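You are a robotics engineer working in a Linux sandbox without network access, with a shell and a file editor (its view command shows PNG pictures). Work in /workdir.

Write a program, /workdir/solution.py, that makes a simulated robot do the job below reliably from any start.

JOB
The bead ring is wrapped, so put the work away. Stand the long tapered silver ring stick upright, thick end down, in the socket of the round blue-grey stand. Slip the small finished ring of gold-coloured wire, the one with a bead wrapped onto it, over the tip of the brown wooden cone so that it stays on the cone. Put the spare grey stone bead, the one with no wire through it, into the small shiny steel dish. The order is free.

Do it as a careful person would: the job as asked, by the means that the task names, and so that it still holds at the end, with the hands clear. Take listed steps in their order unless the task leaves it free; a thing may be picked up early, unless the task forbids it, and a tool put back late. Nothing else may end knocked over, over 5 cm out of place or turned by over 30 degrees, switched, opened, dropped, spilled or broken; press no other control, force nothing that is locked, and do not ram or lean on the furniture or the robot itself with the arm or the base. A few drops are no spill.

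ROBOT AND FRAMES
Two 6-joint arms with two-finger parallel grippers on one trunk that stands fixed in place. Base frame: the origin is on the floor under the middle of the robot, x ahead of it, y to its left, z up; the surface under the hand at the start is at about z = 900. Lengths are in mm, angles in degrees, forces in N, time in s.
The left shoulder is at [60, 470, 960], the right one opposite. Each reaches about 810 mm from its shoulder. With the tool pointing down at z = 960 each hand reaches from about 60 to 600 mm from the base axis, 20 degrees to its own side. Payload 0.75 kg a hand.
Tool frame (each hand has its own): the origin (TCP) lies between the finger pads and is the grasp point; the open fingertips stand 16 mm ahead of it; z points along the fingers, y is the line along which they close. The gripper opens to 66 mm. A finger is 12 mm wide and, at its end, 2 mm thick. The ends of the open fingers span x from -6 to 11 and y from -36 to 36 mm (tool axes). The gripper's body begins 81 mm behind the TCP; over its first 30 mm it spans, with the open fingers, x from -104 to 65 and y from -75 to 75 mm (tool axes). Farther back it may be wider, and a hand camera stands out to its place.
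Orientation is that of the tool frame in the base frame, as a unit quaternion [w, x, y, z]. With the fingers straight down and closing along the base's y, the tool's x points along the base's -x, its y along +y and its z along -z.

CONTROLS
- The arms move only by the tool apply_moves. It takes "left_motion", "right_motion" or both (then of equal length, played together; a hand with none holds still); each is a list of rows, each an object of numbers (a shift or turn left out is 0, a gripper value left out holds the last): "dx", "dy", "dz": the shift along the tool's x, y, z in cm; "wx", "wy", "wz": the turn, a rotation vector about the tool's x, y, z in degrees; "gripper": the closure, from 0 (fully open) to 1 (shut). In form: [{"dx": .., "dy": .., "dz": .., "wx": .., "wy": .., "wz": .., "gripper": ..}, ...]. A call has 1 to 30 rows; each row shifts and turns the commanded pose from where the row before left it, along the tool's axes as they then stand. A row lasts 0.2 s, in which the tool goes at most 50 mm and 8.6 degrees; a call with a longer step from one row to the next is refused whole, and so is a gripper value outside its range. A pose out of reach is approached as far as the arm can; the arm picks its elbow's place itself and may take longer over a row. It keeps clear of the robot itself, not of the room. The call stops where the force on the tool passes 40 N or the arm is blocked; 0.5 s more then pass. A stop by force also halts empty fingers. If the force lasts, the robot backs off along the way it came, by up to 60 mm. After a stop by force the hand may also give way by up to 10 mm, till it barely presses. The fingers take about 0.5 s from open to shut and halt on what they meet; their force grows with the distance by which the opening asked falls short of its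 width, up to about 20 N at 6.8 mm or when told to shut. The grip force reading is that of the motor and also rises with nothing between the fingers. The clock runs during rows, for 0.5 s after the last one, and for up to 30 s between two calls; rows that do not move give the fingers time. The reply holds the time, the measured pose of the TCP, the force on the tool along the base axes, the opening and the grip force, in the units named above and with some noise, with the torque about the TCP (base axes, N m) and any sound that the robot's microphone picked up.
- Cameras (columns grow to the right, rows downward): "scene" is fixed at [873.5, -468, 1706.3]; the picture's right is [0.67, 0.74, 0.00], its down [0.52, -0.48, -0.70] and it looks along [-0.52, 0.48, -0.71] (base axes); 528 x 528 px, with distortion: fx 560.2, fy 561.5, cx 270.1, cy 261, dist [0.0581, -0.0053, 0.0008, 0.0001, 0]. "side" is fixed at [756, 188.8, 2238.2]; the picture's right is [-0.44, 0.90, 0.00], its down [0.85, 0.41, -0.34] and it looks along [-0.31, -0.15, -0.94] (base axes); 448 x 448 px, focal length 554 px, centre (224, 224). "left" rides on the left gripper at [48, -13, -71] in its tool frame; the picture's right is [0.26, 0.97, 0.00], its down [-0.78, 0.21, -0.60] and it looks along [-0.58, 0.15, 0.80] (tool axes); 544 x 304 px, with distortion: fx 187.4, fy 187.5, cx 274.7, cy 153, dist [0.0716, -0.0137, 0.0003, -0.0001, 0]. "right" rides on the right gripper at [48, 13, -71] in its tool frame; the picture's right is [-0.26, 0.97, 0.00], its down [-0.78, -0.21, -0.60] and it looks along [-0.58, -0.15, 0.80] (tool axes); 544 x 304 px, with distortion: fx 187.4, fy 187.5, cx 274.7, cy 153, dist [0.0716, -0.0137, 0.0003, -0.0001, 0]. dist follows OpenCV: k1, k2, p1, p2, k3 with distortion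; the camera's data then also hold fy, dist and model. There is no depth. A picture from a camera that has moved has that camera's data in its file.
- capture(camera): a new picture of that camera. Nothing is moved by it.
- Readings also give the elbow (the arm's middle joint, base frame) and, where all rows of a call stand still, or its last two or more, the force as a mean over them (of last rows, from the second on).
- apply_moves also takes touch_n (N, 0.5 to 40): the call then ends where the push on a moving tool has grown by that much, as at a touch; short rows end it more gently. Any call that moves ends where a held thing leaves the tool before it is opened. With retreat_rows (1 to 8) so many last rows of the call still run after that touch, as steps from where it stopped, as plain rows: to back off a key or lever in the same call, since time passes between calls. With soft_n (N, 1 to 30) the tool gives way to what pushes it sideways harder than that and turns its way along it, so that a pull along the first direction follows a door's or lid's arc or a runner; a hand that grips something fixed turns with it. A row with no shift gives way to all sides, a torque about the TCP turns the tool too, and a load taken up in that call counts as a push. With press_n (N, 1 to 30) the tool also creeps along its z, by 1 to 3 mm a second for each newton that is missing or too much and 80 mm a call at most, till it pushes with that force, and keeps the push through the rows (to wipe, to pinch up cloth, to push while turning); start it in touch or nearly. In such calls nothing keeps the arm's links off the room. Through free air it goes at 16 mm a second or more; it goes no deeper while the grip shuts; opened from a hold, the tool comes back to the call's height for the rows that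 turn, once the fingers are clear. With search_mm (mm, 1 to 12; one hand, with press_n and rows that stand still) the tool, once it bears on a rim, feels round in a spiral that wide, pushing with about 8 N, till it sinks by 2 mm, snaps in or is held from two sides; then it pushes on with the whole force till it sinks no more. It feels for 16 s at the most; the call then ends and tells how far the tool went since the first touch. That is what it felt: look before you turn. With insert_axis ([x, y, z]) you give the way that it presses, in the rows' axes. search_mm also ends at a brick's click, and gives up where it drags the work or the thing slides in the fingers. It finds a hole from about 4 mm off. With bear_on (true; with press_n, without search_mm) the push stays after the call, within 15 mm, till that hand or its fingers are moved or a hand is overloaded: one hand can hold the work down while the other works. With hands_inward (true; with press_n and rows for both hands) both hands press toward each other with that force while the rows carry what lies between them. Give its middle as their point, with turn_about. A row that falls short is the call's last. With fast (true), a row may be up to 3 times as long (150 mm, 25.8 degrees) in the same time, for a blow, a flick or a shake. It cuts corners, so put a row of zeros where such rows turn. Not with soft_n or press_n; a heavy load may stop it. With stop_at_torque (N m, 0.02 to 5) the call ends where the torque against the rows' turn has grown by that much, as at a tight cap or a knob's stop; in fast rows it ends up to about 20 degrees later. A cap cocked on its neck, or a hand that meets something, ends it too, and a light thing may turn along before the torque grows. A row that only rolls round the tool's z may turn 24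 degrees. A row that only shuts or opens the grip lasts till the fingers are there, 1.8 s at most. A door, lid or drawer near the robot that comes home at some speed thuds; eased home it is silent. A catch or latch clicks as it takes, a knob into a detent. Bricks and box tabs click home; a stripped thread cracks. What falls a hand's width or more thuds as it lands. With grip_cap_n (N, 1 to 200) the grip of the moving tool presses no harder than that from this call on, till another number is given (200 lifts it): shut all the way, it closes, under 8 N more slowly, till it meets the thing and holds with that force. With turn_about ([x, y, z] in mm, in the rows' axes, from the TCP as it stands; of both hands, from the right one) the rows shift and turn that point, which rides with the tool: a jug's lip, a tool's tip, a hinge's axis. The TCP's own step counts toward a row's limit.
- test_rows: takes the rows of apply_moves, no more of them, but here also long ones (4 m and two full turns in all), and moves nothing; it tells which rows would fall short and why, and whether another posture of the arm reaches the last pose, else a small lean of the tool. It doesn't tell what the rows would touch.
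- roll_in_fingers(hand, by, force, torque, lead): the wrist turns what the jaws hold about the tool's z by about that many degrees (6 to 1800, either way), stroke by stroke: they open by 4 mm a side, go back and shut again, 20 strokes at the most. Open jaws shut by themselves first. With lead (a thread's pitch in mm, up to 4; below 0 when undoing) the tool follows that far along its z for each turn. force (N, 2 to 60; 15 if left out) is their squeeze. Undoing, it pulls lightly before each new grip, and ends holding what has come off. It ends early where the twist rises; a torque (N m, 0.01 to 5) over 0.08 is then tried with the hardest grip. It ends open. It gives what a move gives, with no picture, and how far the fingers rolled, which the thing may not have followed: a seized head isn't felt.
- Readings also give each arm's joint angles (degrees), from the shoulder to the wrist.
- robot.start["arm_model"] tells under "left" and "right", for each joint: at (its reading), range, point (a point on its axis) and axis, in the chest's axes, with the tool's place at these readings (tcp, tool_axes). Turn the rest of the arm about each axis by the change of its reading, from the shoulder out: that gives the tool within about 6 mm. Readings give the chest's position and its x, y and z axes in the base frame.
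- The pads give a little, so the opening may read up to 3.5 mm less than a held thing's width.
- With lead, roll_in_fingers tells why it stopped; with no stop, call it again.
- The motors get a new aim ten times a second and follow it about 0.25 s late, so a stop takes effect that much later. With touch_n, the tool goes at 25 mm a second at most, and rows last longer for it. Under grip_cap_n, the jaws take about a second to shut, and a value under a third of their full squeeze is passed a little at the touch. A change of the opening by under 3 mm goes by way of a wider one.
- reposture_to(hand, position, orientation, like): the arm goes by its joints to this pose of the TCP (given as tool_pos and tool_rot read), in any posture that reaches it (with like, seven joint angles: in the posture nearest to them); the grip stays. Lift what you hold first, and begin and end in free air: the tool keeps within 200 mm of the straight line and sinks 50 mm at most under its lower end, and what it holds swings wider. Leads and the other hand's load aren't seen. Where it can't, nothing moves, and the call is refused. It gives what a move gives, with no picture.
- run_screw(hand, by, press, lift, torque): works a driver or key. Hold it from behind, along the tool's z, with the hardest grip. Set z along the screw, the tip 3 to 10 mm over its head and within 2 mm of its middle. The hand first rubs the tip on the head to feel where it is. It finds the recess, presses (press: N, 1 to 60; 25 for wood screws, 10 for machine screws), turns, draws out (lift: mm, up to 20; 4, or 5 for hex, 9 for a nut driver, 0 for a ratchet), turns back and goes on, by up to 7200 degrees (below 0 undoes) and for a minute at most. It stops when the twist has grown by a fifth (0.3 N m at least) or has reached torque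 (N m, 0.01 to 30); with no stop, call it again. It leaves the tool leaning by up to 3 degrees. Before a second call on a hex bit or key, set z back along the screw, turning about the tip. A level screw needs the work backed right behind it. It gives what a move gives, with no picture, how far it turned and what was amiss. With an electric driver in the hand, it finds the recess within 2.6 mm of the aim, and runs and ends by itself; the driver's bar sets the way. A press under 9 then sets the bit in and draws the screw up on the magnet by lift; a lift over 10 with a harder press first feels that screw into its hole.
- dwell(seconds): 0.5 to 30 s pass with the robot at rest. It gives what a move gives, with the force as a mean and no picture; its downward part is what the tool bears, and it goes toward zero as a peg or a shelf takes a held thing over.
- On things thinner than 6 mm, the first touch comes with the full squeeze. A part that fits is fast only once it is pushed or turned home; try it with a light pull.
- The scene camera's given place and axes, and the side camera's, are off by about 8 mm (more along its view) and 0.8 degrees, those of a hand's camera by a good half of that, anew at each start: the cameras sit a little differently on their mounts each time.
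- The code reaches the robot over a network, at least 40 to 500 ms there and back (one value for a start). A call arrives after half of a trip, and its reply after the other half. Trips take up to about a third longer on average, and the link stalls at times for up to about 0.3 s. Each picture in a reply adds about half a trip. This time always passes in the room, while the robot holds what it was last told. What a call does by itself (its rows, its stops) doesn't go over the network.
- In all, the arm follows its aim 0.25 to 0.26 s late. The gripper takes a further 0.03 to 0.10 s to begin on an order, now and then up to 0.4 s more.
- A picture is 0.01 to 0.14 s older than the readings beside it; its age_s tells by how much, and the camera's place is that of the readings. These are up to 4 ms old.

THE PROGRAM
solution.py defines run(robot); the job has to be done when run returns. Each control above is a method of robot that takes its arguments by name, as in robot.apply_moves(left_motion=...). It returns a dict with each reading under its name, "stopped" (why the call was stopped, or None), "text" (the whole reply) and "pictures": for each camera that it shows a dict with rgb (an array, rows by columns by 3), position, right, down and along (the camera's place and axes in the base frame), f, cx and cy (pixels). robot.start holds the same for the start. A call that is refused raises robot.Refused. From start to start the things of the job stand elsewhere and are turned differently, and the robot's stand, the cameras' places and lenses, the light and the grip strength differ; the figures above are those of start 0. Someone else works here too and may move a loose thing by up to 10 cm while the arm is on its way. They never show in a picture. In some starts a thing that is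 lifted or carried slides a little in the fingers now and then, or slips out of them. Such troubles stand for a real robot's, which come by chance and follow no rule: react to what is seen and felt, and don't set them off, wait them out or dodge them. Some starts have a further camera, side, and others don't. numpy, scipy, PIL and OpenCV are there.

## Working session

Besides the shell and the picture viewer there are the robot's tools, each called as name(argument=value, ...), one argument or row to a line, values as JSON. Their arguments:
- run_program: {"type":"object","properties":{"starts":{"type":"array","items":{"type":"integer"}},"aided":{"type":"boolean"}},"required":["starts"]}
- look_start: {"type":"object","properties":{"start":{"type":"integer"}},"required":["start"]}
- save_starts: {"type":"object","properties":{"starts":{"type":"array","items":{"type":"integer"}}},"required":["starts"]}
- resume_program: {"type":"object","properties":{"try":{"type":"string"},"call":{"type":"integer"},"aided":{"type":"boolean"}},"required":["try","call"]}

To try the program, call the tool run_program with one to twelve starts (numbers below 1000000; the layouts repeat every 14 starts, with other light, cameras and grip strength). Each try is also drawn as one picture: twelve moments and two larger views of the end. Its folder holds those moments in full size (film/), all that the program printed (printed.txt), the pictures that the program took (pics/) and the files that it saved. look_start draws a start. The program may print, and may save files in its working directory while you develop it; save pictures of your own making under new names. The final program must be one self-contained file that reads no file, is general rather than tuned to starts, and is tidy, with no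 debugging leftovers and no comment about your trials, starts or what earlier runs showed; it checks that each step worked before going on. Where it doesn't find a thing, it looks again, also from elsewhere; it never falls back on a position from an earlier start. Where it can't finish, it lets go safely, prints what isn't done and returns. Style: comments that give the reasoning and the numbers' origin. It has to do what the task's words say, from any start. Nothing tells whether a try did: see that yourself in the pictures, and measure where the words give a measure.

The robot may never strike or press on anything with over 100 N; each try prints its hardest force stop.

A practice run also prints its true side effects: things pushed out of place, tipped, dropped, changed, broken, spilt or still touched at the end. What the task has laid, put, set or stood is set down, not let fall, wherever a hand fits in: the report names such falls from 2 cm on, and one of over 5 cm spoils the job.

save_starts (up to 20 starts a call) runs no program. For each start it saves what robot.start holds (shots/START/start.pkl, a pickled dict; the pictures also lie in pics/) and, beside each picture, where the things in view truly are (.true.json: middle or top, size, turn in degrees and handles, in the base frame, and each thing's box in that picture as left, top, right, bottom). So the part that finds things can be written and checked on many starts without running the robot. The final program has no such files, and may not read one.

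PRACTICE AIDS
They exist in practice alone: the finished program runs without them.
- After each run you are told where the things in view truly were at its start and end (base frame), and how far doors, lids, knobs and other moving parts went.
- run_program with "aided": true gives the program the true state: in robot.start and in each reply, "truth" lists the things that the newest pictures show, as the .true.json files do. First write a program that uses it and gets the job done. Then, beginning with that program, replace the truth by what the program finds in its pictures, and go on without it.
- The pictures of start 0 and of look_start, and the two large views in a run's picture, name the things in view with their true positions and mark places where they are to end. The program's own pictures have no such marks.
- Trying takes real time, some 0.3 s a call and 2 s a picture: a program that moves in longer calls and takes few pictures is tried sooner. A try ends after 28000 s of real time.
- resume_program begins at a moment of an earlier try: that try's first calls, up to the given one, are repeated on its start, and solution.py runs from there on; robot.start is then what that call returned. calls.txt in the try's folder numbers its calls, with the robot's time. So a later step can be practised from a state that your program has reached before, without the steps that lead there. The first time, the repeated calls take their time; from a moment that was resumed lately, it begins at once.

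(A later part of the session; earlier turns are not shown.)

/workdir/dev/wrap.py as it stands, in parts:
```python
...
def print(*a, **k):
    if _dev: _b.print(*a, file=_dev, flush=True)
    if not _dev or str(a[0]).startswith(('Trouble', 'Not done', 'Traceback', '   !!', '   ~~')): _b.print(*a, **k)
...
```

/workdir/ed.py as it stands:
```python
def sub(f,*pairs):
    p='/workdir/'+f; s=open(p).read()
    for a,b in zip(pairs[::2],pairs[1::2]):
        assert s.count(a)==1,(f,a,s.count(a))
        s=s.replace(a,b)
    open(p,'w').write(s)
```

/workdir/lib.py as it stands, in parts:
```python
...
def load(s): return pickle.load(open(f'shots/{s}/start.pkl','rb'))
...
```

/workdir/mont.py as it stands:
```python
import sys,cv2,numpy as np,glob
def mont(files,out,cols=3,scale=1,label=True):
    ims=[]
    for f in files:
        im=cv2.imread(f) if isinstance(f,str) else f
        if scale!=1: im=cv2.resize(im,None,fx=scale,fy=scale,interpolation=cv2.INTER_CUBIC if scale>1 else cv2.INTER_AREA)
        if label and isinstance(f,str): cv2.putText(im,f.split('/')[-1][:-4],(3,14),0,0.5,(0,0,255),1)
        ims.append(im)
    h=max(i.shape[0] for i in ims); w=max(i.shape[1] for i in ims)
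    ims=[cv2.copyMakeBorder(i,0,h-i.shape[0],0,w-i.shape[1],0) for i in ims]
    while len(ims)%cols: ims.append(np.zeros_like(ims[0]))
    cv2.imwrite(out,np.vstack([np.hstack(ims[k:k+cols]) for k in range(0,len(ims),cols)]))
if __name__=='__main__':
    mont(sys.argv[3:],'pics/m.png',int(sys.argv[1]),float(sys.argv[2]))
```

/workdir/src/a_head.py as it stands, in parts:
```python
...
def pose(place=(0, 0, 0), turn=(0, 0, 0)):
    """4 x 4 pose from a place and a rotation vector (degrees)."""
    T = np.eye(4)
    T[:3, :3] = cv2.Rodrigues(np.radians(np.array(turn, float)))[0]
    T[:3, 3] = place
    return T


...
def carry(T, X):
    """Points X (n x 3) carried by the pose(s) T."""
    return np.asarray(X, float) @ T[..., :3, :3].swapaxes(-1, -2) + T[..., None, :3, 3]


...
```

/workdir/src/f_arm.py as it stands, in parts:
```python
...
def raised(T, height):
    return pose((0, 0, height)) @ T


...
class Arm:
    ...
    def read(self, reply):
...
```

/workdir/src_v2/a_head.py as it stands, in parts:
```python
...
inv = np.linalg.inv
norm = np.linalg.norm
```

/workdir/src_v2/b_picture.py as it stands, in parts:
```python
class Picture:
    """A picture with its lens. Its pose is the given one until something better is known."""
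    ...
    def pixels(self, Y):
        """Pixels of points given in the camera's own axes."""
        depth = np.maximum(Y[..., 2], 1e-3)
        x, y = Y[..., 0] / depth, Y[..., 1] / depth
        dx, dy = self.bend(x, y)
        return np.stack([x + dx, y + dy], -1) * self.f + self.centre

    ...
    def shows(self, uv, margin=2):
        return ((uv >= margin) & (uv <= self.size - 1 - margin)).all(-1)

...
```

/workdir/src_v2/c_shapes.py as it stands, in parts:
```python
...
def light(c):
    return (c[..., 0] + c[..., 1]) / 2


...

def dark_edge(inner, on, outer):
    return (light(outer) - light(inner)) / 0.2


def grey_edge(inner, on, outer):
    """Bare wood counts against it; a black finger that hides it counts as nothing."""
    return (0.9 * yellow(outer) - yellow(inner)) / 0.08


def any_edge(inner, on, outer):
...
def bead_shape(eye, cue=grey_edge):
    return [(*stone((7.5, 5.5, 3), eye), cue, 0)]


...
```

```bash
cd /workdir; cat src/h_jobs.py; cat dev/wrap.py
```

```text
# ---------------------------------------------------------------- taking and letting go

# Openings at which a thing is held: its widths, less the 3.5 mm that the pads may give.
WIDTHS = dict(bead=(1.2, 16), ring=(15, 24), stick=(14, 27))


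def holds(arm, name):
    return WIDTHS[name][0] < arm.gap < WIDTHS[name][1]


def check_hold(arm, name):
    if not holds(arm, name):
        raise Trouble(f'the {name} is not in the fingers')


def fetch(bench, name, goal):
    """Finds a lying thing and returns the arm that reaches both it and its goal best."""
    if goal not in bench.belief:
        bench.inspect(goal)
    if name in bench.belief:
        bench.lay(name, bench.belief[name])
    bench.inspect(name, near=bench.where(goal))
    return bench.nearest(bench.where(name), bench.where(goal))


def grasp(bench, arm, name, target, choices, opening, force=200):
    """Closes the fingers on a lying thing, once a look shows it between them."""
    arm.opening = opening
    goal = bench.approach(arm, name, target, choices, 35)
    for _ in range(4):
        arm.line(raised(goal(), 14))
        arm.settle(raised(goal(), 14), 1.5)
        # The small things are held by the very tips, so the bench itself sets their height.
        arm.line(raised(goal(), 0 if name == 'stick' else -4), step=5, free=False)
        arm.follow([arm.q], free=False)
        seen = bench.look(arm, name)
        off = (inv(arm.tool()) @ goal())[:3, 3]
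        if not seen or norm(off) > 15:
            raise Trouble(f'the {name} has moved')
        if abs(off[0]) < (5 if name == 'stick' else 2) and abs(off[1]) < 3.5:
            break
        arm.line(raised(arm.tool(), 14))
    else:
        raise Trouble(f'the fingers do not come to the {name}')
    arm.grip(0, force)
    bench.hold(name, arm)
    check_hold(arm, name)


def lift(arm, name, height):
    arm.line(raised(arm.tool(), height), step=10)
    check_hold(arm, name)


def let_go(bench, arm, name, extra, rise):
    """Opens the fingers by so much more than the thing needs, and lifts them off it."""
    check_hold(arm, name)
    bench.release(name)
    arm.grip(arm.gap + extra)
    arm.line(raised(arm.tool(), rise))


def confirm(bench, arm, name, goal, within):
    """Looks once more, since a thing may be moved, or slide in the fingers, at any time."""
    if not bench.look(arm, name) or norm((goal() - arm.tool())[:2, 3]) > within:
        raise Trouble(f'the hand is not over the {name}')


def finds(pic, shape, T, spread):
    """The offset from the pose T at which the shape fits the picture best, and its score."""
    return search(pic, shape, inv(pic.pose) @ T, np.zeros(6), np.array(spread))


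def pinch(x, y, yaw, tilt):
    """The fingertips stand on the bench; leaning, their 10 mm wide ends need to be higher.
    Near the bench's edge the outer side is tipped up, so that no finger hooks on to the edge."""
    return (pose((x, y, TABLE + 5 * abs(np.sin(np.radians(tilt)))), (0, 2.5 * (x < EDGE + 35), 0))
            @ aim(yaw, tilt) @ pose(-TIP))


# ---------------------------------------------------------------- the bead

def take_bead(bench):
    def across(tilt, turn):
        x, y, _, _, _, yaw = bench.belief['bead']
        return pinch(x, y, yaw + turn, tilt)

    arm = fetch(bench, 'bead', 'dish')
    choices = [(cost, (tilt, turn + half)) for cost, (tilt, turn) in leans(30, (0, 25, -25), True) for half in (0, 180)]
    grasp(bench, arm, 'bead', across, choices, 32, force=6)  # squeezed hard, the round bead flips over
    lift(arm, 'bead', 25)
    return True


def put_bead(bench, arm):
    def inside(tilt, turn):
        """The fingertips are 4 mm over the dish's floor, which is 4 mm thick."""
        X = bench.where('dish')
        return raised(pose(X), 8) @ aim(arm.azimuth(X) + turn, tilt) @ pose(-TIP)

    goal = bench.approach(arm, 'dish', inside, leans(30, range(-90, 91, 30)), 45)
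    arm.line(goal(), step=8, free=False)
    confirm(bench, arm, 'dish', goal, 12)
    let_go(bench, arm, 'bead', 14, 45)


def bead_in_dish(bench):
    pic = bench.inspect('dish')
    floor = raised(pose(bench.where('dish')), 7)
    return finds(pic, lambda eye: bead_shape(eye, any_edge), floor, (22, 22, 0, 0, 0, 90))[1] > 0.0


# ---------------------------------------------------------------- the ring

def take_ring(bench):
    def across(tilt, turn):
        """The fingers take the loop from both sides, which leaves its hole free. They shut
        alongside the wire's tail, which sticks out sideways from the stone, and 1 mm shy of it."""
        x, y, _ = carry(bench.place('ring'), [(-LOOP - 1, 0, 0)])[0]
        return pinch(x, y, bench.belief['ring'][5] + 180 + turn, tilt)

    arm = fetch(bench, 'ring', 'cone')
    grasp(bench, arm, 'ring', across, leans(15, (0, 180), True), 36, force=10)
    lift(arm, 'ring', 25)
    bench.look(arm, 'ring')
    return True


def put_ring(bench, arm):
    def around(tilt, turn):
        """The loop is 26 mm below the cone's tip, and 10 mm over where the cone fills it."""
        X, loop = bench.where('cone'), carry(frame(bench.belief['ring']), [(-LOOP, 0, 0)])[0]
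        return raised(pose(X), 52) @ aim(arm.azimuth(X) + turn, tilt) @ pose(-loop)

    goal = bench.approach(arm, 'cone', around, leans(50, range(-90, 91, 30)), 50)
    arm.line(raised(goal(), 34))
    arm.settle(raised(goal(), 34), 1.2)
    confirm(bench, arm, 'cone', goal, 10)
    arm.settle(raised(goal(), 34), 1.2)
    arm.line(goal(), step=5, free=False)
    confirm(bench, arm, 'cone', goal, 7)
    let_go(bench, arm, 'ring', 16, 45)


def ring_on_cone(bench):
    def hanging(eye):
        X, tangent = stone((3, 7.5, 5.5), eye - (LOOP - 1, 0, 0))
        return [(X + (LOOP - 1, 0, 0), tangent, grey_edge, 0)]

    pic = bench.inspect('cone')
    return finds(pic, hanging, raised(pose(bench.where('cone')), 38), (1.5, 1.5, 6, 0, 0, 180))[1] > 0.35


# ---------------------------------------------------------------- the stick

RIM, FLOOR = 60, 12  # the heights of the socket's mouth and floor
# The socket is only 2 mm wider than the stick, which is no more than the arm's own error. Leaning
# by 16 degrees, the stick dips the low edge of its end into the mouth with 5 mm to spare.
LEAN = 16


def across_stick(T, along=0, tilt=0, turn=0):
    """A grip on the stick at the pose T, with its axis 6.5 mm up between the fingers.
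    Unturned, the thick end is on the camera's side, which goes down as the hand leans."""
    return pose(carry(T, [(along, 0, 0)])[0]) @ aim(numbers(T)[5] + turn, tilt) @ pose((0, 0, 6.5) - TIP)


def draw_near(bench, arm):
    """Draws the stick over the bench to where the hand reaches its balance point from above."""
    choices = [(cost + turn / 30 + (along + 75) / 30, (along, tilt, turn))
               for cost, (tilt, _) in leans(40, (0,), True) for turn in (0, 180) for along in (-75, 0, 70)]
    grasp(bench, arm, 'stick', lambda *grip: across_stick(bench.place('stick'), *grip), choices, 52)
    lying, start = bench.place('stick'), raised(arm.tool(), 8)

    def move(length, angle, turn):
        shift = length * heading(numbers(lying)[5] + angle)
        return pose(start[:3, 3] + shift, (0, 0, turn)) @ pose(-start[:3, 3])

    def way(length, angle, turn):
        """The hand's poses on the way, and then its grip, with 20 mm of reach to spare."""
        grip = raised(across_stick(move(length, angle, turn) @ lying), 60)
        return [*(move(t * length, angle, t * turn) @ start for t in np.linspace(0.2, 1, 5)),
                pose(20 * heading(arm.azimuth(grip[:3, 3]))) @ grip]

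    # Lengthwise is best, as the stick then sweeps the least of the bench.
    choices = [(length * (1 + 2 * abs(heading(angle)[1])) / 10 + abs(turn) / 2, (length, angle, turn))
               for length in range(0, 320, 15) for angle in range(0, 360, 15) for turn in range(-90, 91, 30)
               if on_bench(carry(move(length, angle, turn) @ lying, SPINE) - (55, 0, 0)).all()]
    choice = bench.choose(arm, way, choices, skip='stick')
    if choice is None:
        raise Trouble('there is no room to draw the stick near')
    arm.line(start, step=5)
    arm.line(move(*choice) @ start, step=15)
    arm.line(move(*choice) @ raised(start, -8), step=4, free=False)
    let_go(bench, arm, 'stick', 28, 35)
    bench.lay('stick', bench.belief['stick'])


def take_stick(bench):
    def balanced():
        """Held there, the heavy stick doesn't swing round in the fingers."""
        return across_stick(bench.place('stick'))

    bench.inspect('stand')
    arm = fetch(bench, 'stick', 'stand')
    if bench.choose(arm, balanced, [(0, ())], (0, 60), 'stick') is None:
        draw_near(bench, arm)
        bench.look(arm, 'stick')
    grasp(bench, arm, 'stick', balanced, [(0, ())], 50)
    lift(arm, 'stick', 50)
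    return True


def watch(bench, eyes, yaw):
    """Brings a hand's camera to look at the socket from the side, along about that heading."""
    def view(tilt, turn, back):
        return raised(pose(bench.where('stand') - back * heading(yaw + turn)), 150) @ aim(yaw + turn, tilt)

    choice = bench.choose(eyes, view, [(abs(tilt - 40) / 5 + abs(turn) / 5 + (back - 105) / 10, (tilt, turn, back))
                                       for tilt in range(25, 56, 5) for turn in range(-40, 41, 10) for back in (105, 135)])
    if choice is None:
        raise Trouble('there is no place from which to watch the stand')
    eyes.opening = 66
    eyes.travel(view(*choice))


def put_stick(bench, arm):
    """The holding hand's camera can't see the socket, so the other hand watches."""
    eyes, outward = bench.other(arm), np.sign(arm.shoulder[1])

    def over(turn, lean, aside, height):
        """The hand is level and the stick leans away from the watcher. Its thick end is that
        high over the mouth, and that far aside of it the way it leans."""
        X, held, up = bench.where('stand'), frame(bench.belief['stick']), (0, 0, 1)
        level, side = aim(arm.azimuth(X) + turn, 90), outward * heading(arm.azimuth(X) + turn + 90)
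        askew = np.cross((level @ held)[:3, 0], up) + 1e-9
        plumb = pose(turn=np.degrees(np.arcsin(norm(askew))) * unit(askew)) @ level
        return pose(X + aside * side + (0, 0, RIM + height), lean * np.cross(up, side)) @ plumb @ pose(-end(held))

    def end(T):
        return carry(T, SPINE)[0]

    def offset():
        """From the middle of the mouth to the thick end, after a new look at both."""
        before = bench.where('stand')
        check_hold(arm, 'stick')
        if not bench.look(eyes, 'stand', 'stick'):
            eyes.line(eyes.tool() @ pose((0, 0, -50)))
            raise Trouble('the stand or the stick is out of sight')
        if norm(bench.where('stand') - before) > 20:
            raise Trouble('the stand has moved')
        print('   OFFSET', end(bench.place('stick')) - bench.where('stand') - (0, 0, RIM), 'axis', bench.place('stick')[:3, 0] * 57.3, 'held', bench.belief['stick'], 'stand', bench.where('stand'))
        return end(bench.place('stick')) - bench.where('stand') - (0, 0, RIM)

    def push(lean, aside, height):
        arm.line(over(turn, lean, aside, height), step=3, free=False)
        bench.belief.blur('stand', (2, 2, 0, 0, 0, 0))  # it is loose, and gives way to the stick

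    choice = bench.choose(arm, lambda turn: [over(turn, LEAN, 0, 35), over(turn, 0, 0, FLOOR - RIM)],
                          [(abs(turn) / 10, (turn,)) for turn in range(-40, 41, 10)], skip='stand')
    if choice is None:
        raise Trouble('the stand is out of reach')
    turn = choice[0]
    yaw = arm.azimuth(bench.where('stand')) + turn
    bench.park(eyes)
    arm.travel(over(turn, LEAN, -3.5, 35), speed=4)
    for apart in (155, 110):  # two lines of sight fix the depth too
        watch(bench, eyes, yaw + outward * apart)
        offset()
    for height in (12, 4, 4, 4, 4):
        arm.line(over(turn, LEAN, -3.5, height), step=8)
        arm.settle(over(turn, LEAN, -3.5, height), 0.8, end(frame(bench.belief['stick'])))
        miss = offset() + 3.5 * outward * heading(yaw + 90)
        if height == 4 and abs(miss @ heading(yaw)) < 1.2 and abs(miss @ heading(yaw + 90)) < 2.5:
            break
    # The low edge goes in and against the far wall, which centres it; then the high edge follows.
    for aside, height in ((-3.5, -3), (2, -7), (1, -12)):
        push(LEAN, aside, height)
    x, y, z = offset()
    if z > -3 or np.hypot(x, y) > 6:
        raise Trouble('the stick has not gone into the socket')
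    push(0, 0, -22)
    offset()
    for beyond in (4, 10, 16):
        push(0, 0, FLOOR - RIM - beyond)
        if offset()[2] < FLOOR - RIM + 5:
            break
    else:
        raise Trouble('the stick does not reach the floor of the socket')
    arm.follow([arm.q], free=False)
    bench.release('stick')
    arm.grip(66)
    arm.line(arm.tool() @ pose((0, 0, -70)), step=12)


def stick_stands(bench):
    """The groove shows at its height over the socket only if the stick is in to the floor."""
    eyes = min(bench.arms, key=lambda arm: abs(arm.tool()[2, 2] + 0.75) + norm(arm.tool()[:3, 3] - bench.where('stand')) / 300)
    bench.park(bench.other(eyes))
    watch(bench, eyes, eyes.azimuth(bench.where('stand')))
    pic = bench.look(eyes, 'stand')
    if not pic:
        return False
    off, score = finds(pic, raised_stick_shape, frame((*bench.where('stand')[:2], TABLE + FLOOR + BALANCE, 0, -90, 0)), (10, 1.5, 1.5, 0, 1, 1))
    print('   STANDS', off, score)
    return score > 0.5 and abs(off[0]) < 6


# ---------------------------------------------------------------- the whole job

def recover(bench):
    """Gets the hands away from what they were at. A thing no longer felt has fallen."""
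    for name, arm in list(bench.holder.items()):
        arm.follow([arm.q], free=False)  # gives the fingers time to shut
        if not holds(arm, name):
            bench.release(name)
    for arm in bench.arms:
        T = arm.tool()
        if arm in bench.holder.values():
            arm.line(raised(T, 60), step=10)
        elif not bench.parked(arm):
            arm.line(T @ pose((0, 0, -50)))


def put_back(bench, name):
    """Lays a held thing down where it was taken from."""
    arm = bench.holder[name]
    bench.park(bench.other(arm))
    arm.travel(raised(arm.taken, 40), speed=4)
    arm.line(arm.taken, step=5, free=False)
    let_go(bench, arm, name, 20, 40)


def attempt(bench, step, *arguments):
    """The step's result, or None if it went wrong."""
    try:
        return step(bench, *arguments)
    except Trouble as why:
        print('Trouble:', why)
        if step is not recover:
            attempt(bench, recover)


def work(bench, name, take, put, done):
    """Puts one thing away; True once a look has shown it in its place."""
    for _ in range(5):
        if name in bench.holder or attempt(bench, take):
            for _ in range(3):
                if name in bench.holder:
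                    attempt(bench, put, bench.holder[name])
        if name in bench.holder:
            attempt(bench, put_back, name)
        elif attempt(bench, done):
            return True
    return False


def run(robot):
    bench = Bench(robot)
    left, right = bench.arms
    # First all that stands in the way is found. Both hands look at the stand, which ties their
    # readings together for the work that they share there.
    for name, arm in (('cone', None), ('stand', left), ('stand', right), ('stick', None), ('dish', None)):
        attempt(bench, Bench.inspect, name, arm)
    # The stick comes last, since standing it is 30 cm tall and in the way of the arms.
    for job, *steps in (('the bead is not in the dish', 'bead', take_bead, put_bead, bead_in_dish),
                        ('the ring is not on the cone', 'ring', take_ring, put_ring, ring_on_cone),
                        ('the stick does not stand in its socket', 'stick', take_stick, put_stick, stick_stands)):
        if not work(bench, *steps):
            print('Not done:', job)
    for arm in bench.arms:
        attempt(bench, Bench.park, arm)


# ================= development wrapper
import pickle, time as _time, traceback, os
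np.set_printoptions(suppress=True, linewidth=220, precision=2)
LOG = []
import builtins as _b, sys as _sys
_dev = open('dev.txt', 'w') if not _sys.argv[0].startswith(('rp', 't')) else None
def print(*a, **k):
    if _dev: _b.print(*a, file=_dev, flush=True)
    if not _dev or str(a[0]).startswith(('Trouble', 'Not done', 'Traceback', '   !!', '   ~~')): _b.print(*a, **k)
class Spy:
    def __init__(s, robot):
        s._r = robot; s.start = robot.start; s.Refused = robot.Refused; LOG.append(('start', {}, robot.start)); s.t = 0
    def __getattr__(s, n):
        def f(**kw):
            r = getattr(s._r, n)(**kw); LOG.append((n, kw, r)); s.t = r.get('time', s.t)
            if r.get('stopped'): print('   !! stopped', r['stopped'])
            for k in r:
                if 'sound' in k or 'hear' in k: print('   ~~', k, r[k])
            return r
        return f
_say = []
_search = search
def search(pic, shape, base, start, spread):
    v, sc = _search(pic, shape, base, start, spread)
    n = getattr(shape, '__name__', '?').replace('_shape', '').replace('<lambda>', 'fing')
    if sc > 0.4 or not (np.any(start) or np.max(spread) == 14): _say.append(f"{n}{'*' if np.any(start) or np.max(spread) == 14 else ''}:{sc:.2f}")
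    return v, sc
_fit = Belief.fit
def fit(self, pic, shape, seen, T):
    T0 = seen(); x0 = self.x.copy(); P = self.P.copy()
    ok = _fit(self, pic, shape, seen, T)
    d = self.x - x0
    m = d @ np.linalg.pinv(P, 1e-10, hermitian=True) @ d if ok else -1
    X, uv, nn = matches(pic, shape, seen(), 1.5)
    rms = np.sqrt(np.mean(((pic.pixels(carry(seen(), X)) - uv) * nn).sum(-1) ** 2)) if len(X) else -1
    _say.append(f"[{'m%.0f' % m if ok else 'NO'} d{norm((seen() - T0)[:3, 3]):.1f} n{len(X)} r{rms:.2f}]")
    return ok
Belief.fit = fit
_look = Bench.look
def overlay(bench, arm, data, file, sc=2):
    pic = Picture(data); pic.pose = arm.camera()
    im = cv2.resize(np.ascontiguousarray(data['rgb'][..., ::-1]), None, fx=sc, fy=sc, interpolation=cv2.INTER_CUBIC)
    todo = [(raised_stick_shape if n == 'stick' and abs(bench.place(n)[2, 3] - 911.3) > 2 else SHAPES[n], bench.place(n)) for n in SHAPES if n in bench.belief]
    todo.append((lambda e: fingers_shape(arm.gap), arm.tool()))
    for shape, T in todo:
        T = inv(pic.pose) @ T
        for X, t, cue, w in shape(inv(T)[:3, 3]):
            if len(X) == 0: continue
            for u in pic.pixels(carry(T, X)):
                if abs(u).max() < 2000:
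                    a = ((u + .5) * sc - .5).round().astype(int)
                    im[max(a[1], 0):max(a[1] + 1, 0), max(a[0], 0):max(a[0] + 2, 0)] = (255, 0, 255)
    cv2.imwrite(file, im, [cv2.IMWRITE_JPEG_QUALITY, 92])
def look(self, arm, *names, **kw):
    _say.clear(); t0 = _time.process_time()
    r = _look(self, arm, *names, **kw)
    n = len(LOG) - 1; LOG[-1][1]['names'] = names
    print(f"  LOOK {n} {arm.side[0]} {names} {'ok' if r else 'MISS'} {_time.process_time() - t0:.1f}s", *_say)
    overlay(self, arm, LOG[-1][2]['pictures'][arm.side], f'o{n:03d}.jpg')
    return r
Bench.look = look
_follow = Arm.follow
def follow(self, path, **kw):
    import sys
    who = sys._getframe(1).f_code.co_name + '<' + sys._getframe(2).f_code.co_name
    q0 = self.q
    try: _follow(self, path, **kw)
    finally:
        r = LOG[-1][2]; goal = self.forward(path[-1] + self.error())
        if VERBOSE: print(f"{len(LOG) - 1:3d} {self.side[0]} t={self.bench.robot.t:.0f} {who:22s} to={goal[:3, 3].round(0)} err={(self.tool() - goal)[:3, 3].round(1)} res={(self.q - path[-1]).round(1)} sag={self.sag.round(1)} f={np.array(r.get(self.side + '_mean force', r.get(self.side + '_force', 0))).round(0)} gap={self.gap}")
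Arm.follow = follow
_grip = Arm.grip
def grip(self, *a, **kw):
    _grip(self, *a, **kw); print(f"{len(LOG) - 1:3d} {self.side[0]} GRIP {a} gap={self.gap} gf={LOG[-1][2][self.side + '_grip_force']} tip={carry(self.tool(), [TIP])[0].round(1)}")
Arm.grip = grip
_hold = Bench.hold
def hold(self, name, arm):
    LOG[-1][1].setdefault('events', []).append(('hold', name, arm.side)); _hold(self, name, arm)
Bench.hold = hold
_release = Bench.release
def release(self, name):
    LOG[-1][1].setdefault('events', []).append(('release', name, '')); _release(self, name)
Bench.release = release
_lay = Bench.lay
def lay(self, name, v):
    import sys
    if sys._getframe(1).f_code.co_name != 'spot': LOG[-1][1].setdefault('events', []).append(('relay', name, ''))
    _lay(self, name, v)
Bench.lay = lay
_finds = finds
def finds(pic, shape, T, spread):
    v, sc = _finds(pic, shape, T, spread); print('   FINDS', v, round(sc, 2)); return v, sc
_init = Bench.__init__
BENCH = []
def init(self, robot):
    _init(self, robot); BENCH.append(self)
Bench.__init__ = init
VERBOSE = True
_run = run
def run(robot):
    try: _run(Spy(robot))
    except Exception: print(traceback.format_exc())
    finally:
        if BENCH:
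            b = BENCH[-1].belief
            for n, i in b.slots.items(): print(n, b[n], np.sqrt(np.abs(np.diag(b.P)[i])))
        print('CPU', _time.process_time())
        pickle.dump(LOG, open('log.pkl', 'wb'))
```

```bash
cd /workdir; cat t16.py t17.py; cat ed.py; ls runs; ls /tmp/*.pkl; ls runs/011_start3 | head -30
```

```text
exec(open('rp.py').read().split("if __name__")[0])
# collects (picture, camera pose, belief places) for every look of the given runs
import io, contextlib
for d in sys.argv[1:]:
    out=[]
    def cb(i,b,a,rep): out.append(dict(i=i,data=rep['pictures'][a.side],cam=a.camera(),side=a.side,tool=a.tool(),gap=a.gap,places={n:b.place(n) for n in SHAPES if n in b.belief},holder={n:h.side for n,h in b.holder.items()},names=LOG[-1][1].get('names'),truth=true_of(rep) if 'truth' in rep else None))
    with contextlib.redirect_stdout(open(f'/tmp/{d}.txt','w')): replay(d,out='/tmp/rp_'+d,each=cb)
    pickle.dump(out,open(f'/tmp/{d}.pkl','wb'))
exec(open('rp.py').read().split("if __name__")[0])
finds=_finds
for f in sorted(glob.glob('/tmp/01[01]_start*.pkl')):
    L=pickle.load(open(f,'rb')); neg=[];pos=[];st=[];cn=[];rn=[]
    for d in L:
        pic=Picture(d['data']); pic.pose=d['cam']; P=d['places']
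        if d['tool'][2,3]<1015 or d['holder']: continue
        def central(n):
            if n not in P: return False
            Y=carry(inv(pic.pose),[P[n][:3,3]]); return norm(Y)<260 and pic.shows(pic.pixels(Y),40)[0]
        if central('dish'):
            sc=finds(pic,lambda e:bead_shape(e,any_edge),raised(pose(P['dish'][:3,3]),7),(22,22,0,0,0,90))[1]
            (pos if 'bead' in P and norm((P['bead']-P['dish'])[:2,3])<20 else neg).append(round(sc,2))
        if central('stand') and not ('stick' in P and P['stick'][2,3]>950):
            st.append(round(finds(pic,raised_stick_shape,frame((*P['stand'][:2,3],TABLE+FLOOR+BALANCE,0,-90,0)),(10,1.5,1.5,0,1,1))[1],2))
        if central('cone'):
            a=finds(pic,cone_shape,P['cone'],(1,1,1,0,0,0))[1]
            old=dark_edge.__code__; dark_edge.__code__=(lambda i,o,u:(u[...,1]-i[...,1])/0.2).__code__
            b=finds(pic,cone_shape,P['cone'],(1,1,1,0,0,0))[1]; dark_edge.__code__=old
            cn.append(f'{a:.2f}>{b:.2f}')
    print(f[5:-4],'bead pos',*pos,'neg',*neg,'| stand neg',*st,'| cone',*cn[:5])
def sub(f,*pairs):
    p='/workdir/'+f; s=open(p).read()
    for a,b in zip(pairs[::2],pairs[1::2]):
        assert s.count(a)==1,(f,a,s.count(a))
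        s=s.replace(a,b)
    open(p,'w').write(s)
002_start0
003_start0
004_start1
004_start2
004_start4
005_start1
006_start1
008_start1
008_start4
009_start0
009_start1
009_start10
010_start0
010_start1
011_start10
011_start11
011_start12
011_start13
011_start2
011_start3
011_start4
011_start5
011_start6
011_start7
011_start8
011_start9
/tmp/010_start0.pkl
/tmp/010_start1.pkl
/tmp/011_start10.pkl
/tmp/011_start13.pkl
/tmp/011_start3.pkl
/tmp/011_start4.pkl
/tmp/011_start6.pkl
/tmp/011_start7.pkl
/tmp/011_start8.pkl
/tmp/011_start9.pkl
calls.txt
film
film.png
log.pkl
o003.jpg
o005.jpg
o008.jpg
o010.jpg
o012.jpg
o014.jpg
o016.jpg
o020.jpg
o024.jpg
o026.jpg
o030.jpg
o033.jpg
o036.jpg
o041.jpg
o043.jpg
o045.jpg
o047.jpg
o049.jpg
o051.jpg
o053.jpg
o055.jpg
o058.jpg
o061.jpg
o063.jpg
o068.jpg
o071.jpg
```

```bash
cd /workdir; cat > t18.py <<'E'
exec(open('rp.py').read().split("if __name__")[0])
finds=_finds
ims=[]
for f in sorted(glob.glob('/tmp/01[01]_start*.pkl')):
    L=pickle.load(open(f,'rb')); got={True:0,False:0}
    for d in L:
        pic=Picture(d['data']); pic.pose=d['cam']; P=d['places']
        if d['tool'][2,3]<1015 or d['holder'] or 'dish' not in P: continue
        Y=carry(inv(pic.pose),[P['dish'][:3,3]])
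        if not (norm(Y)<260 and pic.shows(pic.pixels(Y),40)[0]): continue
        isin='bead' in P and norm((P['bead']-P['dish'])[:2,3])<20
        if got[isin]: continue
        got[isin]=1
        u=pic.pixels(Y)[0].astype(int)
        c=d['data']['rgb'][u[1]-40:u[1]+40,u[0]-40:u[0]+40,::-1]
        ims.append(cv2.resize(c,None,fx=3,fy=3,interpolation=cv2.INTER_CUBIC))
while len(ims)%6: ims.append(ims[0]*0)
cv2.imwrite('pics/m.png',np.vstack([np.hstack(ims[i:i+6]) for i in range(0,len(ims),6)]))
E
timeout 300 python3 t18.py | head
```

```text
(no output)
```

View /workdir/pics/m.png

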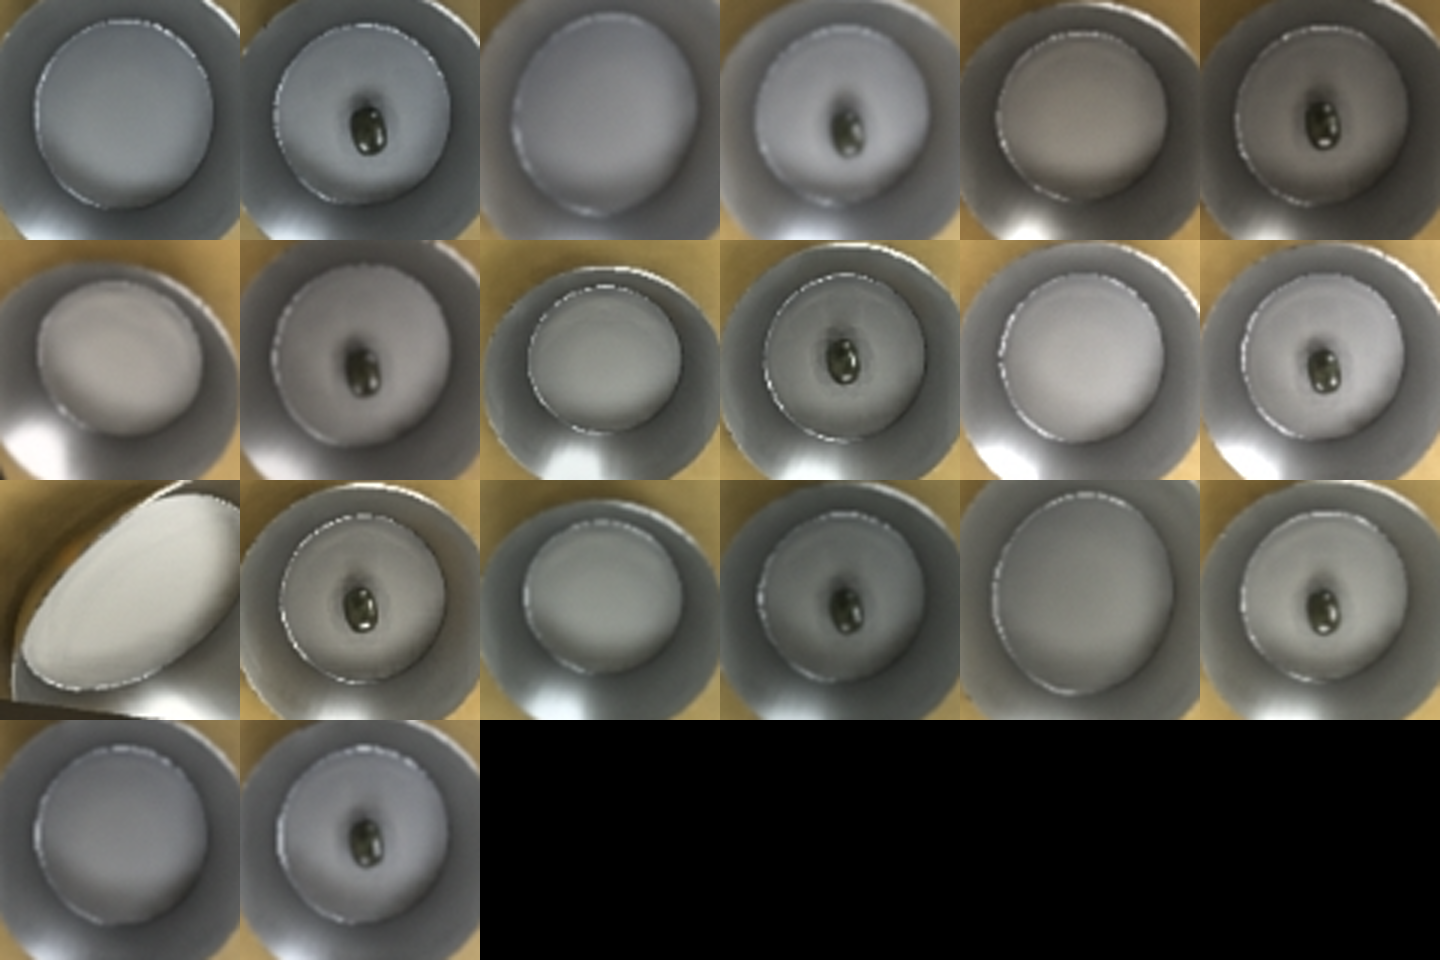

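```bash
cd /workdir; cat > t19.py <<'E'
exec(open('rp.py').read().split("if __name__")[0])
finds=_finds
def shade(i,o,u): return (1-i[...,1]/u[...,1])/0.2
for f in sorted(glob.glob('/tmp/01[01]_start*.pkl')):
    L=pickle.load(open(f,'rb')); neg=[];pos=[]
    for d in L:
        pic=Picture(d['data']); pic.pose=d['cam']; P=d['places']
        if d['tool'][2,3]<1015 or d['holder']: continue
        def central(n):
            if n not in P: return False
            Y=carry(inv(pic.pose),[P[n][:3,3]]); return norm(Y)<260 and pic.shows(pic.pixels(Y),40)[0]
        if central('dish'):
            sc=finds(pic,lambda e:bead_shape(e,shade),raised(pose(P['dish'][:3,3]),7),(22,22,0,0,0,90))[1]
            (pos if 'bead' in P and norm((P['bead']-P['dish'])[:2,3])<20 else neg).append(round(sc,2))
    print(f[5:-4],'bead pos',*pos,'neg',*neg)
E
timeout 300 python3 t19.py | head -20
```

```text
010_start0 bead pos 0.85 neg 0.42
010_start1 bead pos 0.82 neg 0.36
011_start10 bead pos 0.74 neg 0.44
011_start13 bead pos 0.88 neg 0.44 0.45
011_start3 bead pos 0.82 neg 0.42
011_start4 bead pos 0.89 neg 0.43
011_start6 bead pos 0.77 neg 0.52 0.53 0.45
011_start7 bead pos 0.8 neg 0.44
011_start8 bead pos 0.8 neg 0.39
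011_start9 bead pos 0.89 neg 0.44
```

```bash
cd /workdir; cp -r src src_v3; python3 - <<'E'
from ed import sub
sub('src/c_shapes.py','''def dark_edge(inner, on, outer):
    return (light(outer) - light(inner)) / 0.2
''','''def dark_edge(inner, on, outer):
    """In green, even the brown cone is darker than the wood."""
    return (outer[..., 1] - inner[..., 1]) / 0.2


def shade_edge(inner, on, outer):
    """A fifth darker than its surroundings, whatever they are."""
    return (1 - light(inner) / light(outer)) / 0.2
''')
sub('src/h_jobs.py','''    return finds(pic, lambda eye: bead_shape(eye, any_edge), floor, (22, 22, 0, 0, 0, 90))[1] > 0.0''',
'''    # The bead scores over 0.7; the edge of the bare floor, which fits half its outline, about 0.5.
    return finds(pic, lambda eye: bead_shape(eye, shade_edge), floor, (22, 22, 0, 0, 0, 90))[1] > 0.62''')
E
./build.sh dev
```

```text
1386 solution.py
```

run_program(
  starts=[2,5,7,10,11,12],
  aided=true,
)

```text
start 2: the program ran to its end; ended at 284 s after 115 calls; force stops 0; side effects: none; picture: runs/012_start2/film.png
truly, at the start (base frame, mm): stone bead middle [466.0, -262.0, 903.0], turned 144.0 degrees; weighing dish middle [417.0, -363.0, 915.0], turned 9.0 degrees; wrapped bead ring middle [304.0, 69.0, 904.0], turned 20.0 degrees; ring cone middle [471.0, 121.0, 939.0], turned 177.0 degrees; ring stick middle [645.0, -161.0, 910.0], turned -90.0 degrees; ring stick stand socket top [360.0, -20.0, 912.0], turned -90.0 degrees; ring stick stand middle [360.0, -20.0, 930.0], turned -90.0 degrees
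truly, at the end (base frame, mm): stone bead middle [415.0, -364.0, 907.0], turned -163.0 degrees; weighing dish middle [417.0, -363.0, 915.0], turned 9.0 degrees; wrapped bead ring middle [374.0, 143.0, 942.0], turned 136.0 degrees; ring cone middle [376.0, 140.0, 939.0], turned 171.0 degrees; ring stick middle [360.0, -20.0, 1057.0], turned -41.0 degrees; ring stick stand socket top [360.0, -20.0, 912.0], turned -90.0 degrees; rawhide mallet middle [563.0, 591.0, 919.0], turned 86.0 degrees; rings drawer middle [458.0, 495.0, 767.0], slid to 0.0 (shut 0.0, open 340.0); steel bench block middle [630.0, 400.0, 909.0], turned -82.0 degrees
truly, parts that move: wire nippers handle turns from 20 (shut) to 0 (open) degrees: 20 at the start, 20 to 20 on the way, 20 at the end; rings drawer slides from 0 (shut) to 340 (open) mm: 0 at the start, 0 to 0 on the way, 0 at the end

start 5: the program ran to its end; ended at 308 s after 114 calls; force stops 0; side effects: none; picture: runs/012_start5/film.png
truly, at the start (base frame, mm): stone bead middle [304.0, -139.0, 903.0], turned -79.0 degrees; weighing dish middle [347.0, -366.0, 915.0], turned 91.0 degrees; wrapped bead ring middle [301.0, 119.0, 904.0], turned 74.0 degrees; ring cone middle [424.0, 191.0, 939.0], turned 7.0 degrees; ring stick middle [645.0, -161.0, 910.0], turned -90.0 degrees; ring stick stand socket top [360.0, -20.0, 912.0], turned -90.0 degrees; ring stick stand middle [360.0, -20.0, 930.0], turned -90.0 degrees
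truly, at the end (base frame, mm): stone bead middle [348.0, -366.0, 907.0], turned 22.0 degrees; weighing dish middle [347.0, -366.0, 915.0], turned 91.0 degrees; wrapped bead ring middle [395.0, 138.0, 942.0], turned 132.0 degrees; ring cone middle [397.0, 136.0, 939.0], turned 11.0 degrees; ring stick middle [360.0, -20.0, 1057.0], turned -40.0 degrees; ring stick stand socket top [360.0, -20.0, 912.0], turned -90.0 degrees; rawhide mallet middle [563.0, 591.0, 919.0], turned 86.0 degrees; wire tail middle [370.0, 128.0, 937.0], turned 132.0 degrees; steel bench block middle [630.0, 400.0, 909.0], turned -82.0 degrees
truly, parts that move: rings drawer slides from 0 (shut) to 340 (open) mm: 0 at the start, 0 to 0 on the way, 0 at the end

start 7: the program ran to its end; ended at 288 s after 111 calls; force stops 0; side effects: none; picture: runs/012_start7/film.png
truly, at the start (base frame, mm): stone bead middle [441.0, -371.0, 903.0], turned 132.0 degrees; weighing dish middle [315.0, -342.0, 915.0], turned 15.0 degrees; wrapped bead ring middle [315.0, 105.0, 904.0], turned -99.0 degrees; ring cone middle [437.0, 197.0, 939.0], turned 20.0 degrees; ring stick middle [645.0, -161.0, 910.0], turned -90.0 degrees; ring stick stand socket top [360.0, -20.0, 912.0], turned -90.0 degrees; wire tail middle [339.0, 92.0, 903.0], turned -97.0 degrees; ring stick stand middle [360.0, -20.0, 930.0], turned -90.0 degrees
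truly, at the end (base frame, mm): stone bead middle [315.0, -337.0, 907.0], turned -161.0 degrees; weighing dish middle [315.0, -342.0, 915.0], turned 15.0 degrees; wrapped bead ring middle [434.0, 199.0, 942.0], turned 143.0 degrees; ring cone middle [437.0, 197.0, 939.0], turned 20.0 degrees; ring stick middle [360.0, -20.0, 1057.0], turned -41.0 degrees; ring stick stand socket top [360.0, -20.0, 912.0], turned -90.0 degrees; rawhide mallet middle [563.0, 591.0, 919.0], turned 86.0 degrees; steel bench block middle [630.0, 400.0, 909.0], turned -82.0 degrees
truly, parts that move: rings drawer slides from 0 (shut) to 340 (open) mm: 0 at the start, 0 to 0 on the way, 0 at the end; wire nippers handle turns from 20 (shut) to 0 (open) degrees: 20 at the start, 20 to 20 on the way, 20 at the end; chain-nose pliers handle turns from 34 (shut) to 0 (open) degrees: 34 at the start, 34 to 34 on the way, 34 at the end

start 10: the program ran to its end; ended at 289 s after 113 calls; force stops 0; side effects: none; picture: runs/012_start10/film.png
truly, at the start (base frame, mm): stone bead middle [360.0, -69.0, 903.0], turned -169.0 degrees; weighing dish middle [460.0, -332.0, 915.0], turned -102.0 degrees; wrapped bead ring middle [245.0, 267.0, 904.0], turned 84.0 degrees; ring cone middle [465.0, 120.0, 939.0], turned -98.0 degrees; ring stick middle [645.0, -61.0, 910.0], turned -90.0 degrees; ring stick stand socket top [360.0, 80.0, 912.0], turned -90.0 degrees; ring stick stand middle [360.0, 80.0, 930.0], turned -90.0 degrees
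truly, at the end (base frame, mm): stone bead middle [465.0, -347.0, 907.0], turned -155.0 degrees; weighing dish middle [460.0, -332.0, 915.0], turned -102.0 degrees; wrapped bead ring middle [462.0, 122.0, 943.0], turned 139.0 degrees; ring cone middle [465.0, 120.0, 939.0], turned -98.0 degrees; ring stick middle [360.0, 80.0, 1057.0], turned -37.0 degrees; ring stick stand socket top [360.0, 80.0, 912.0], turned -90.0 degrees; steel bench block middle [630.0, 500.0, 909.0], turned -82.0 degrees; measuring drawer middle [456.0, -595.0, 767.0], slid to 0.0 (shut 0.0, open 340.0); rawhide mallet middle [563.0, 691.0, 919.0], turned 86.0 degrees; wire tail middle [439.0, 109.0, 936.0], turned 138.0 degrees
truly, parts that move: measuring drawer slides from 0 (shut) to 340 (open) mm: 0 at the start, 0 to 0 on the way, 0 at the end; wire nippers handle turns from 20 (shut) to 0 (open) degrees: 20 at the start, 20 to 20 on the way, 20 at the end; chain-nose pliers handle turns from 34 (shut) to 0 (open) degrees: 34 at the start, 34 to 34 on the way, 34 at the end

start 11: the program ran to its end; ended at 561 s after 200 calls; force stops 0; side effects: none; picture: runs/012_start11/film.png
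truly, at the start (base frame, mm): stone bead middle [374.0, -233.0, 903.0], turned -137.0 degrees; weighing dish middle [305.0, -228.0, 915.0], turned -8.0 degrees; wrapped bead ring middle [262.0, 201.0, 904.0], turned 58.0 degrees; ring cone middle [481.0, 54.0, 939.0], turned 80.0 degrees; ring stick middle [645.0, -111.0, 910.0], turned -90.0 degrees; ring stick stand socket top [360.0, 30.0, 912.0], turned -90.0 degrees; ring stick stand middle [360.0, 30.0, 930.0], turned -90.0 degrees
truly, at the end (base frame, mm): stone bead middle [377.0, -230.0, 903.0], turned -166.0 degrees; weighing dish middle [305.0, -228.0, 915.0], turned -8.0 degrees; wrapped bead ring middle [478.0, 57.0, 943.0], turned 135.0 degrees; ring cone middle [480.0, 55.0, 939.0], turned 80.0 degrees; ring stick middle [360.0, 30.0, 1057.0], turned -39.0 degrees; ring stick stand socket top [360.0, 30.0, 912.0], turned -90.0 degrees; steel bench block middle [630.0, 450.0, 909.0], turned -82.0 degrees; rawhide mallet middle [563.0, 641.0, 919.0], turned 86.0 degrees; measuring drawer middle [456.0, -645.0, 767.0], slid to 0.0 (shut 0.0, open 340.0)
truly, parts that move: measuring drawer slides from 0 (shut) to 340 (open) mm: 0 at the start, 0 to 0 on the way, 0 at the end; wire nippers handle turns from 20 (shut) to 0 (open) degrees: 20 at the start, 20 to 20 on the way, 20 at the end; rings drawer slides from 0 (shut) to 340 (open) mm: 0 at the start, 0 to 0 on the way, 0 at the end
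Trouble: the right arm cannot get at the dish
Trouble: the right arm cannot get at the dish
Trouble: the right arm cannot get at the dish
Trouble: the right arm cannot go straight there
Trouble: the right arm cannot get at the dish
Trouble: the right arm cannot get at the dish
Trouble: the right arm cannot get at the dish
Trouble: the right arm cannot get at the dish
Trouble: the right arm cannot get at the dish
Trouble: the right arm cannot get at the dish
Trouble: the right arm cannot get at the dish
Trouble: the right arm cannot get at the dish
Trouble: the right arm cannot get at the dish
Trouble: the right arm cannot get at the dish
Trouble: the right arm cannot get at the dish
Trouble: the right arm cannot get at the dish
Not done: the bead is not in the dish

start 12: the program ran to its end; ended at 315 s after 128 calls; force stops 0; side effects: none; picture: runs/012_start12/film.png
truly, at the start (base frame, mm): stone bead middle [372.0, -311.0, 903.0], turned 133.0 degrees; weighing dish middle [458.0, -371.0, 915.0], turned -45.0 degrees; wrapped bead ring middle [300.0, 126.0, 904.0], turned 132.0 degrees; ring cone middle [423.0, 220.0, 939.0], turned -25.0 degrees; ring stick middle [645.0, -161.0, 910.0], turned -90.0 degrees; ring stick stand socket top [360.0, -20.0, 912.0], turned -90.0 degrees; ring stick stand middle [360.0, -20.0, 930.0], turned -90.0 degrees
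truly, at the end (base frame, mm): stone bead middle [459.0, -370.0, 907.0], turned -168.0 degrees; weighing dish middle [458.0, -371.0, 915.0], turned -45.0 degrees; wrapped bead ring middle [421.0, 222.0, 943.0], turned 140.0 degrees; ring cone middle [423.0, 220.0, 939.0], turned -25.0 degrees; ring stick middle [360.0, -20.0, 1057.0], turned -41.0 degrees; ring stick stand socket top [360.0, -20.0, 912.0], turned -90.0 degrees; rawhide mallet middle [563.0, 591.0, 919.0], turned 86.0 degrees; steel bench block middle [630.0, 400.0, 909.0], turned -82.0 degrees
truly, parts that move: rings drawer slides from 0 (shut) to 340 (open) mm: 0 at the start, 0 to 0 on the way, 0 at the end; green ring box lid turns from 0 (shut) to 95 (open) degrees: -0 at the start, -0 to -0 on the way, -0 at the end; wire nippers handle turns from 20 (shut) to 0 (open) degrees: 20 at the start, 20 to 20 on the way, 20 at the end; chain-nose pliers handle turns from 34 (shut) to 0 (open) degrees: 34 at the start, 34 to 34 on the way, 34 at the end
```

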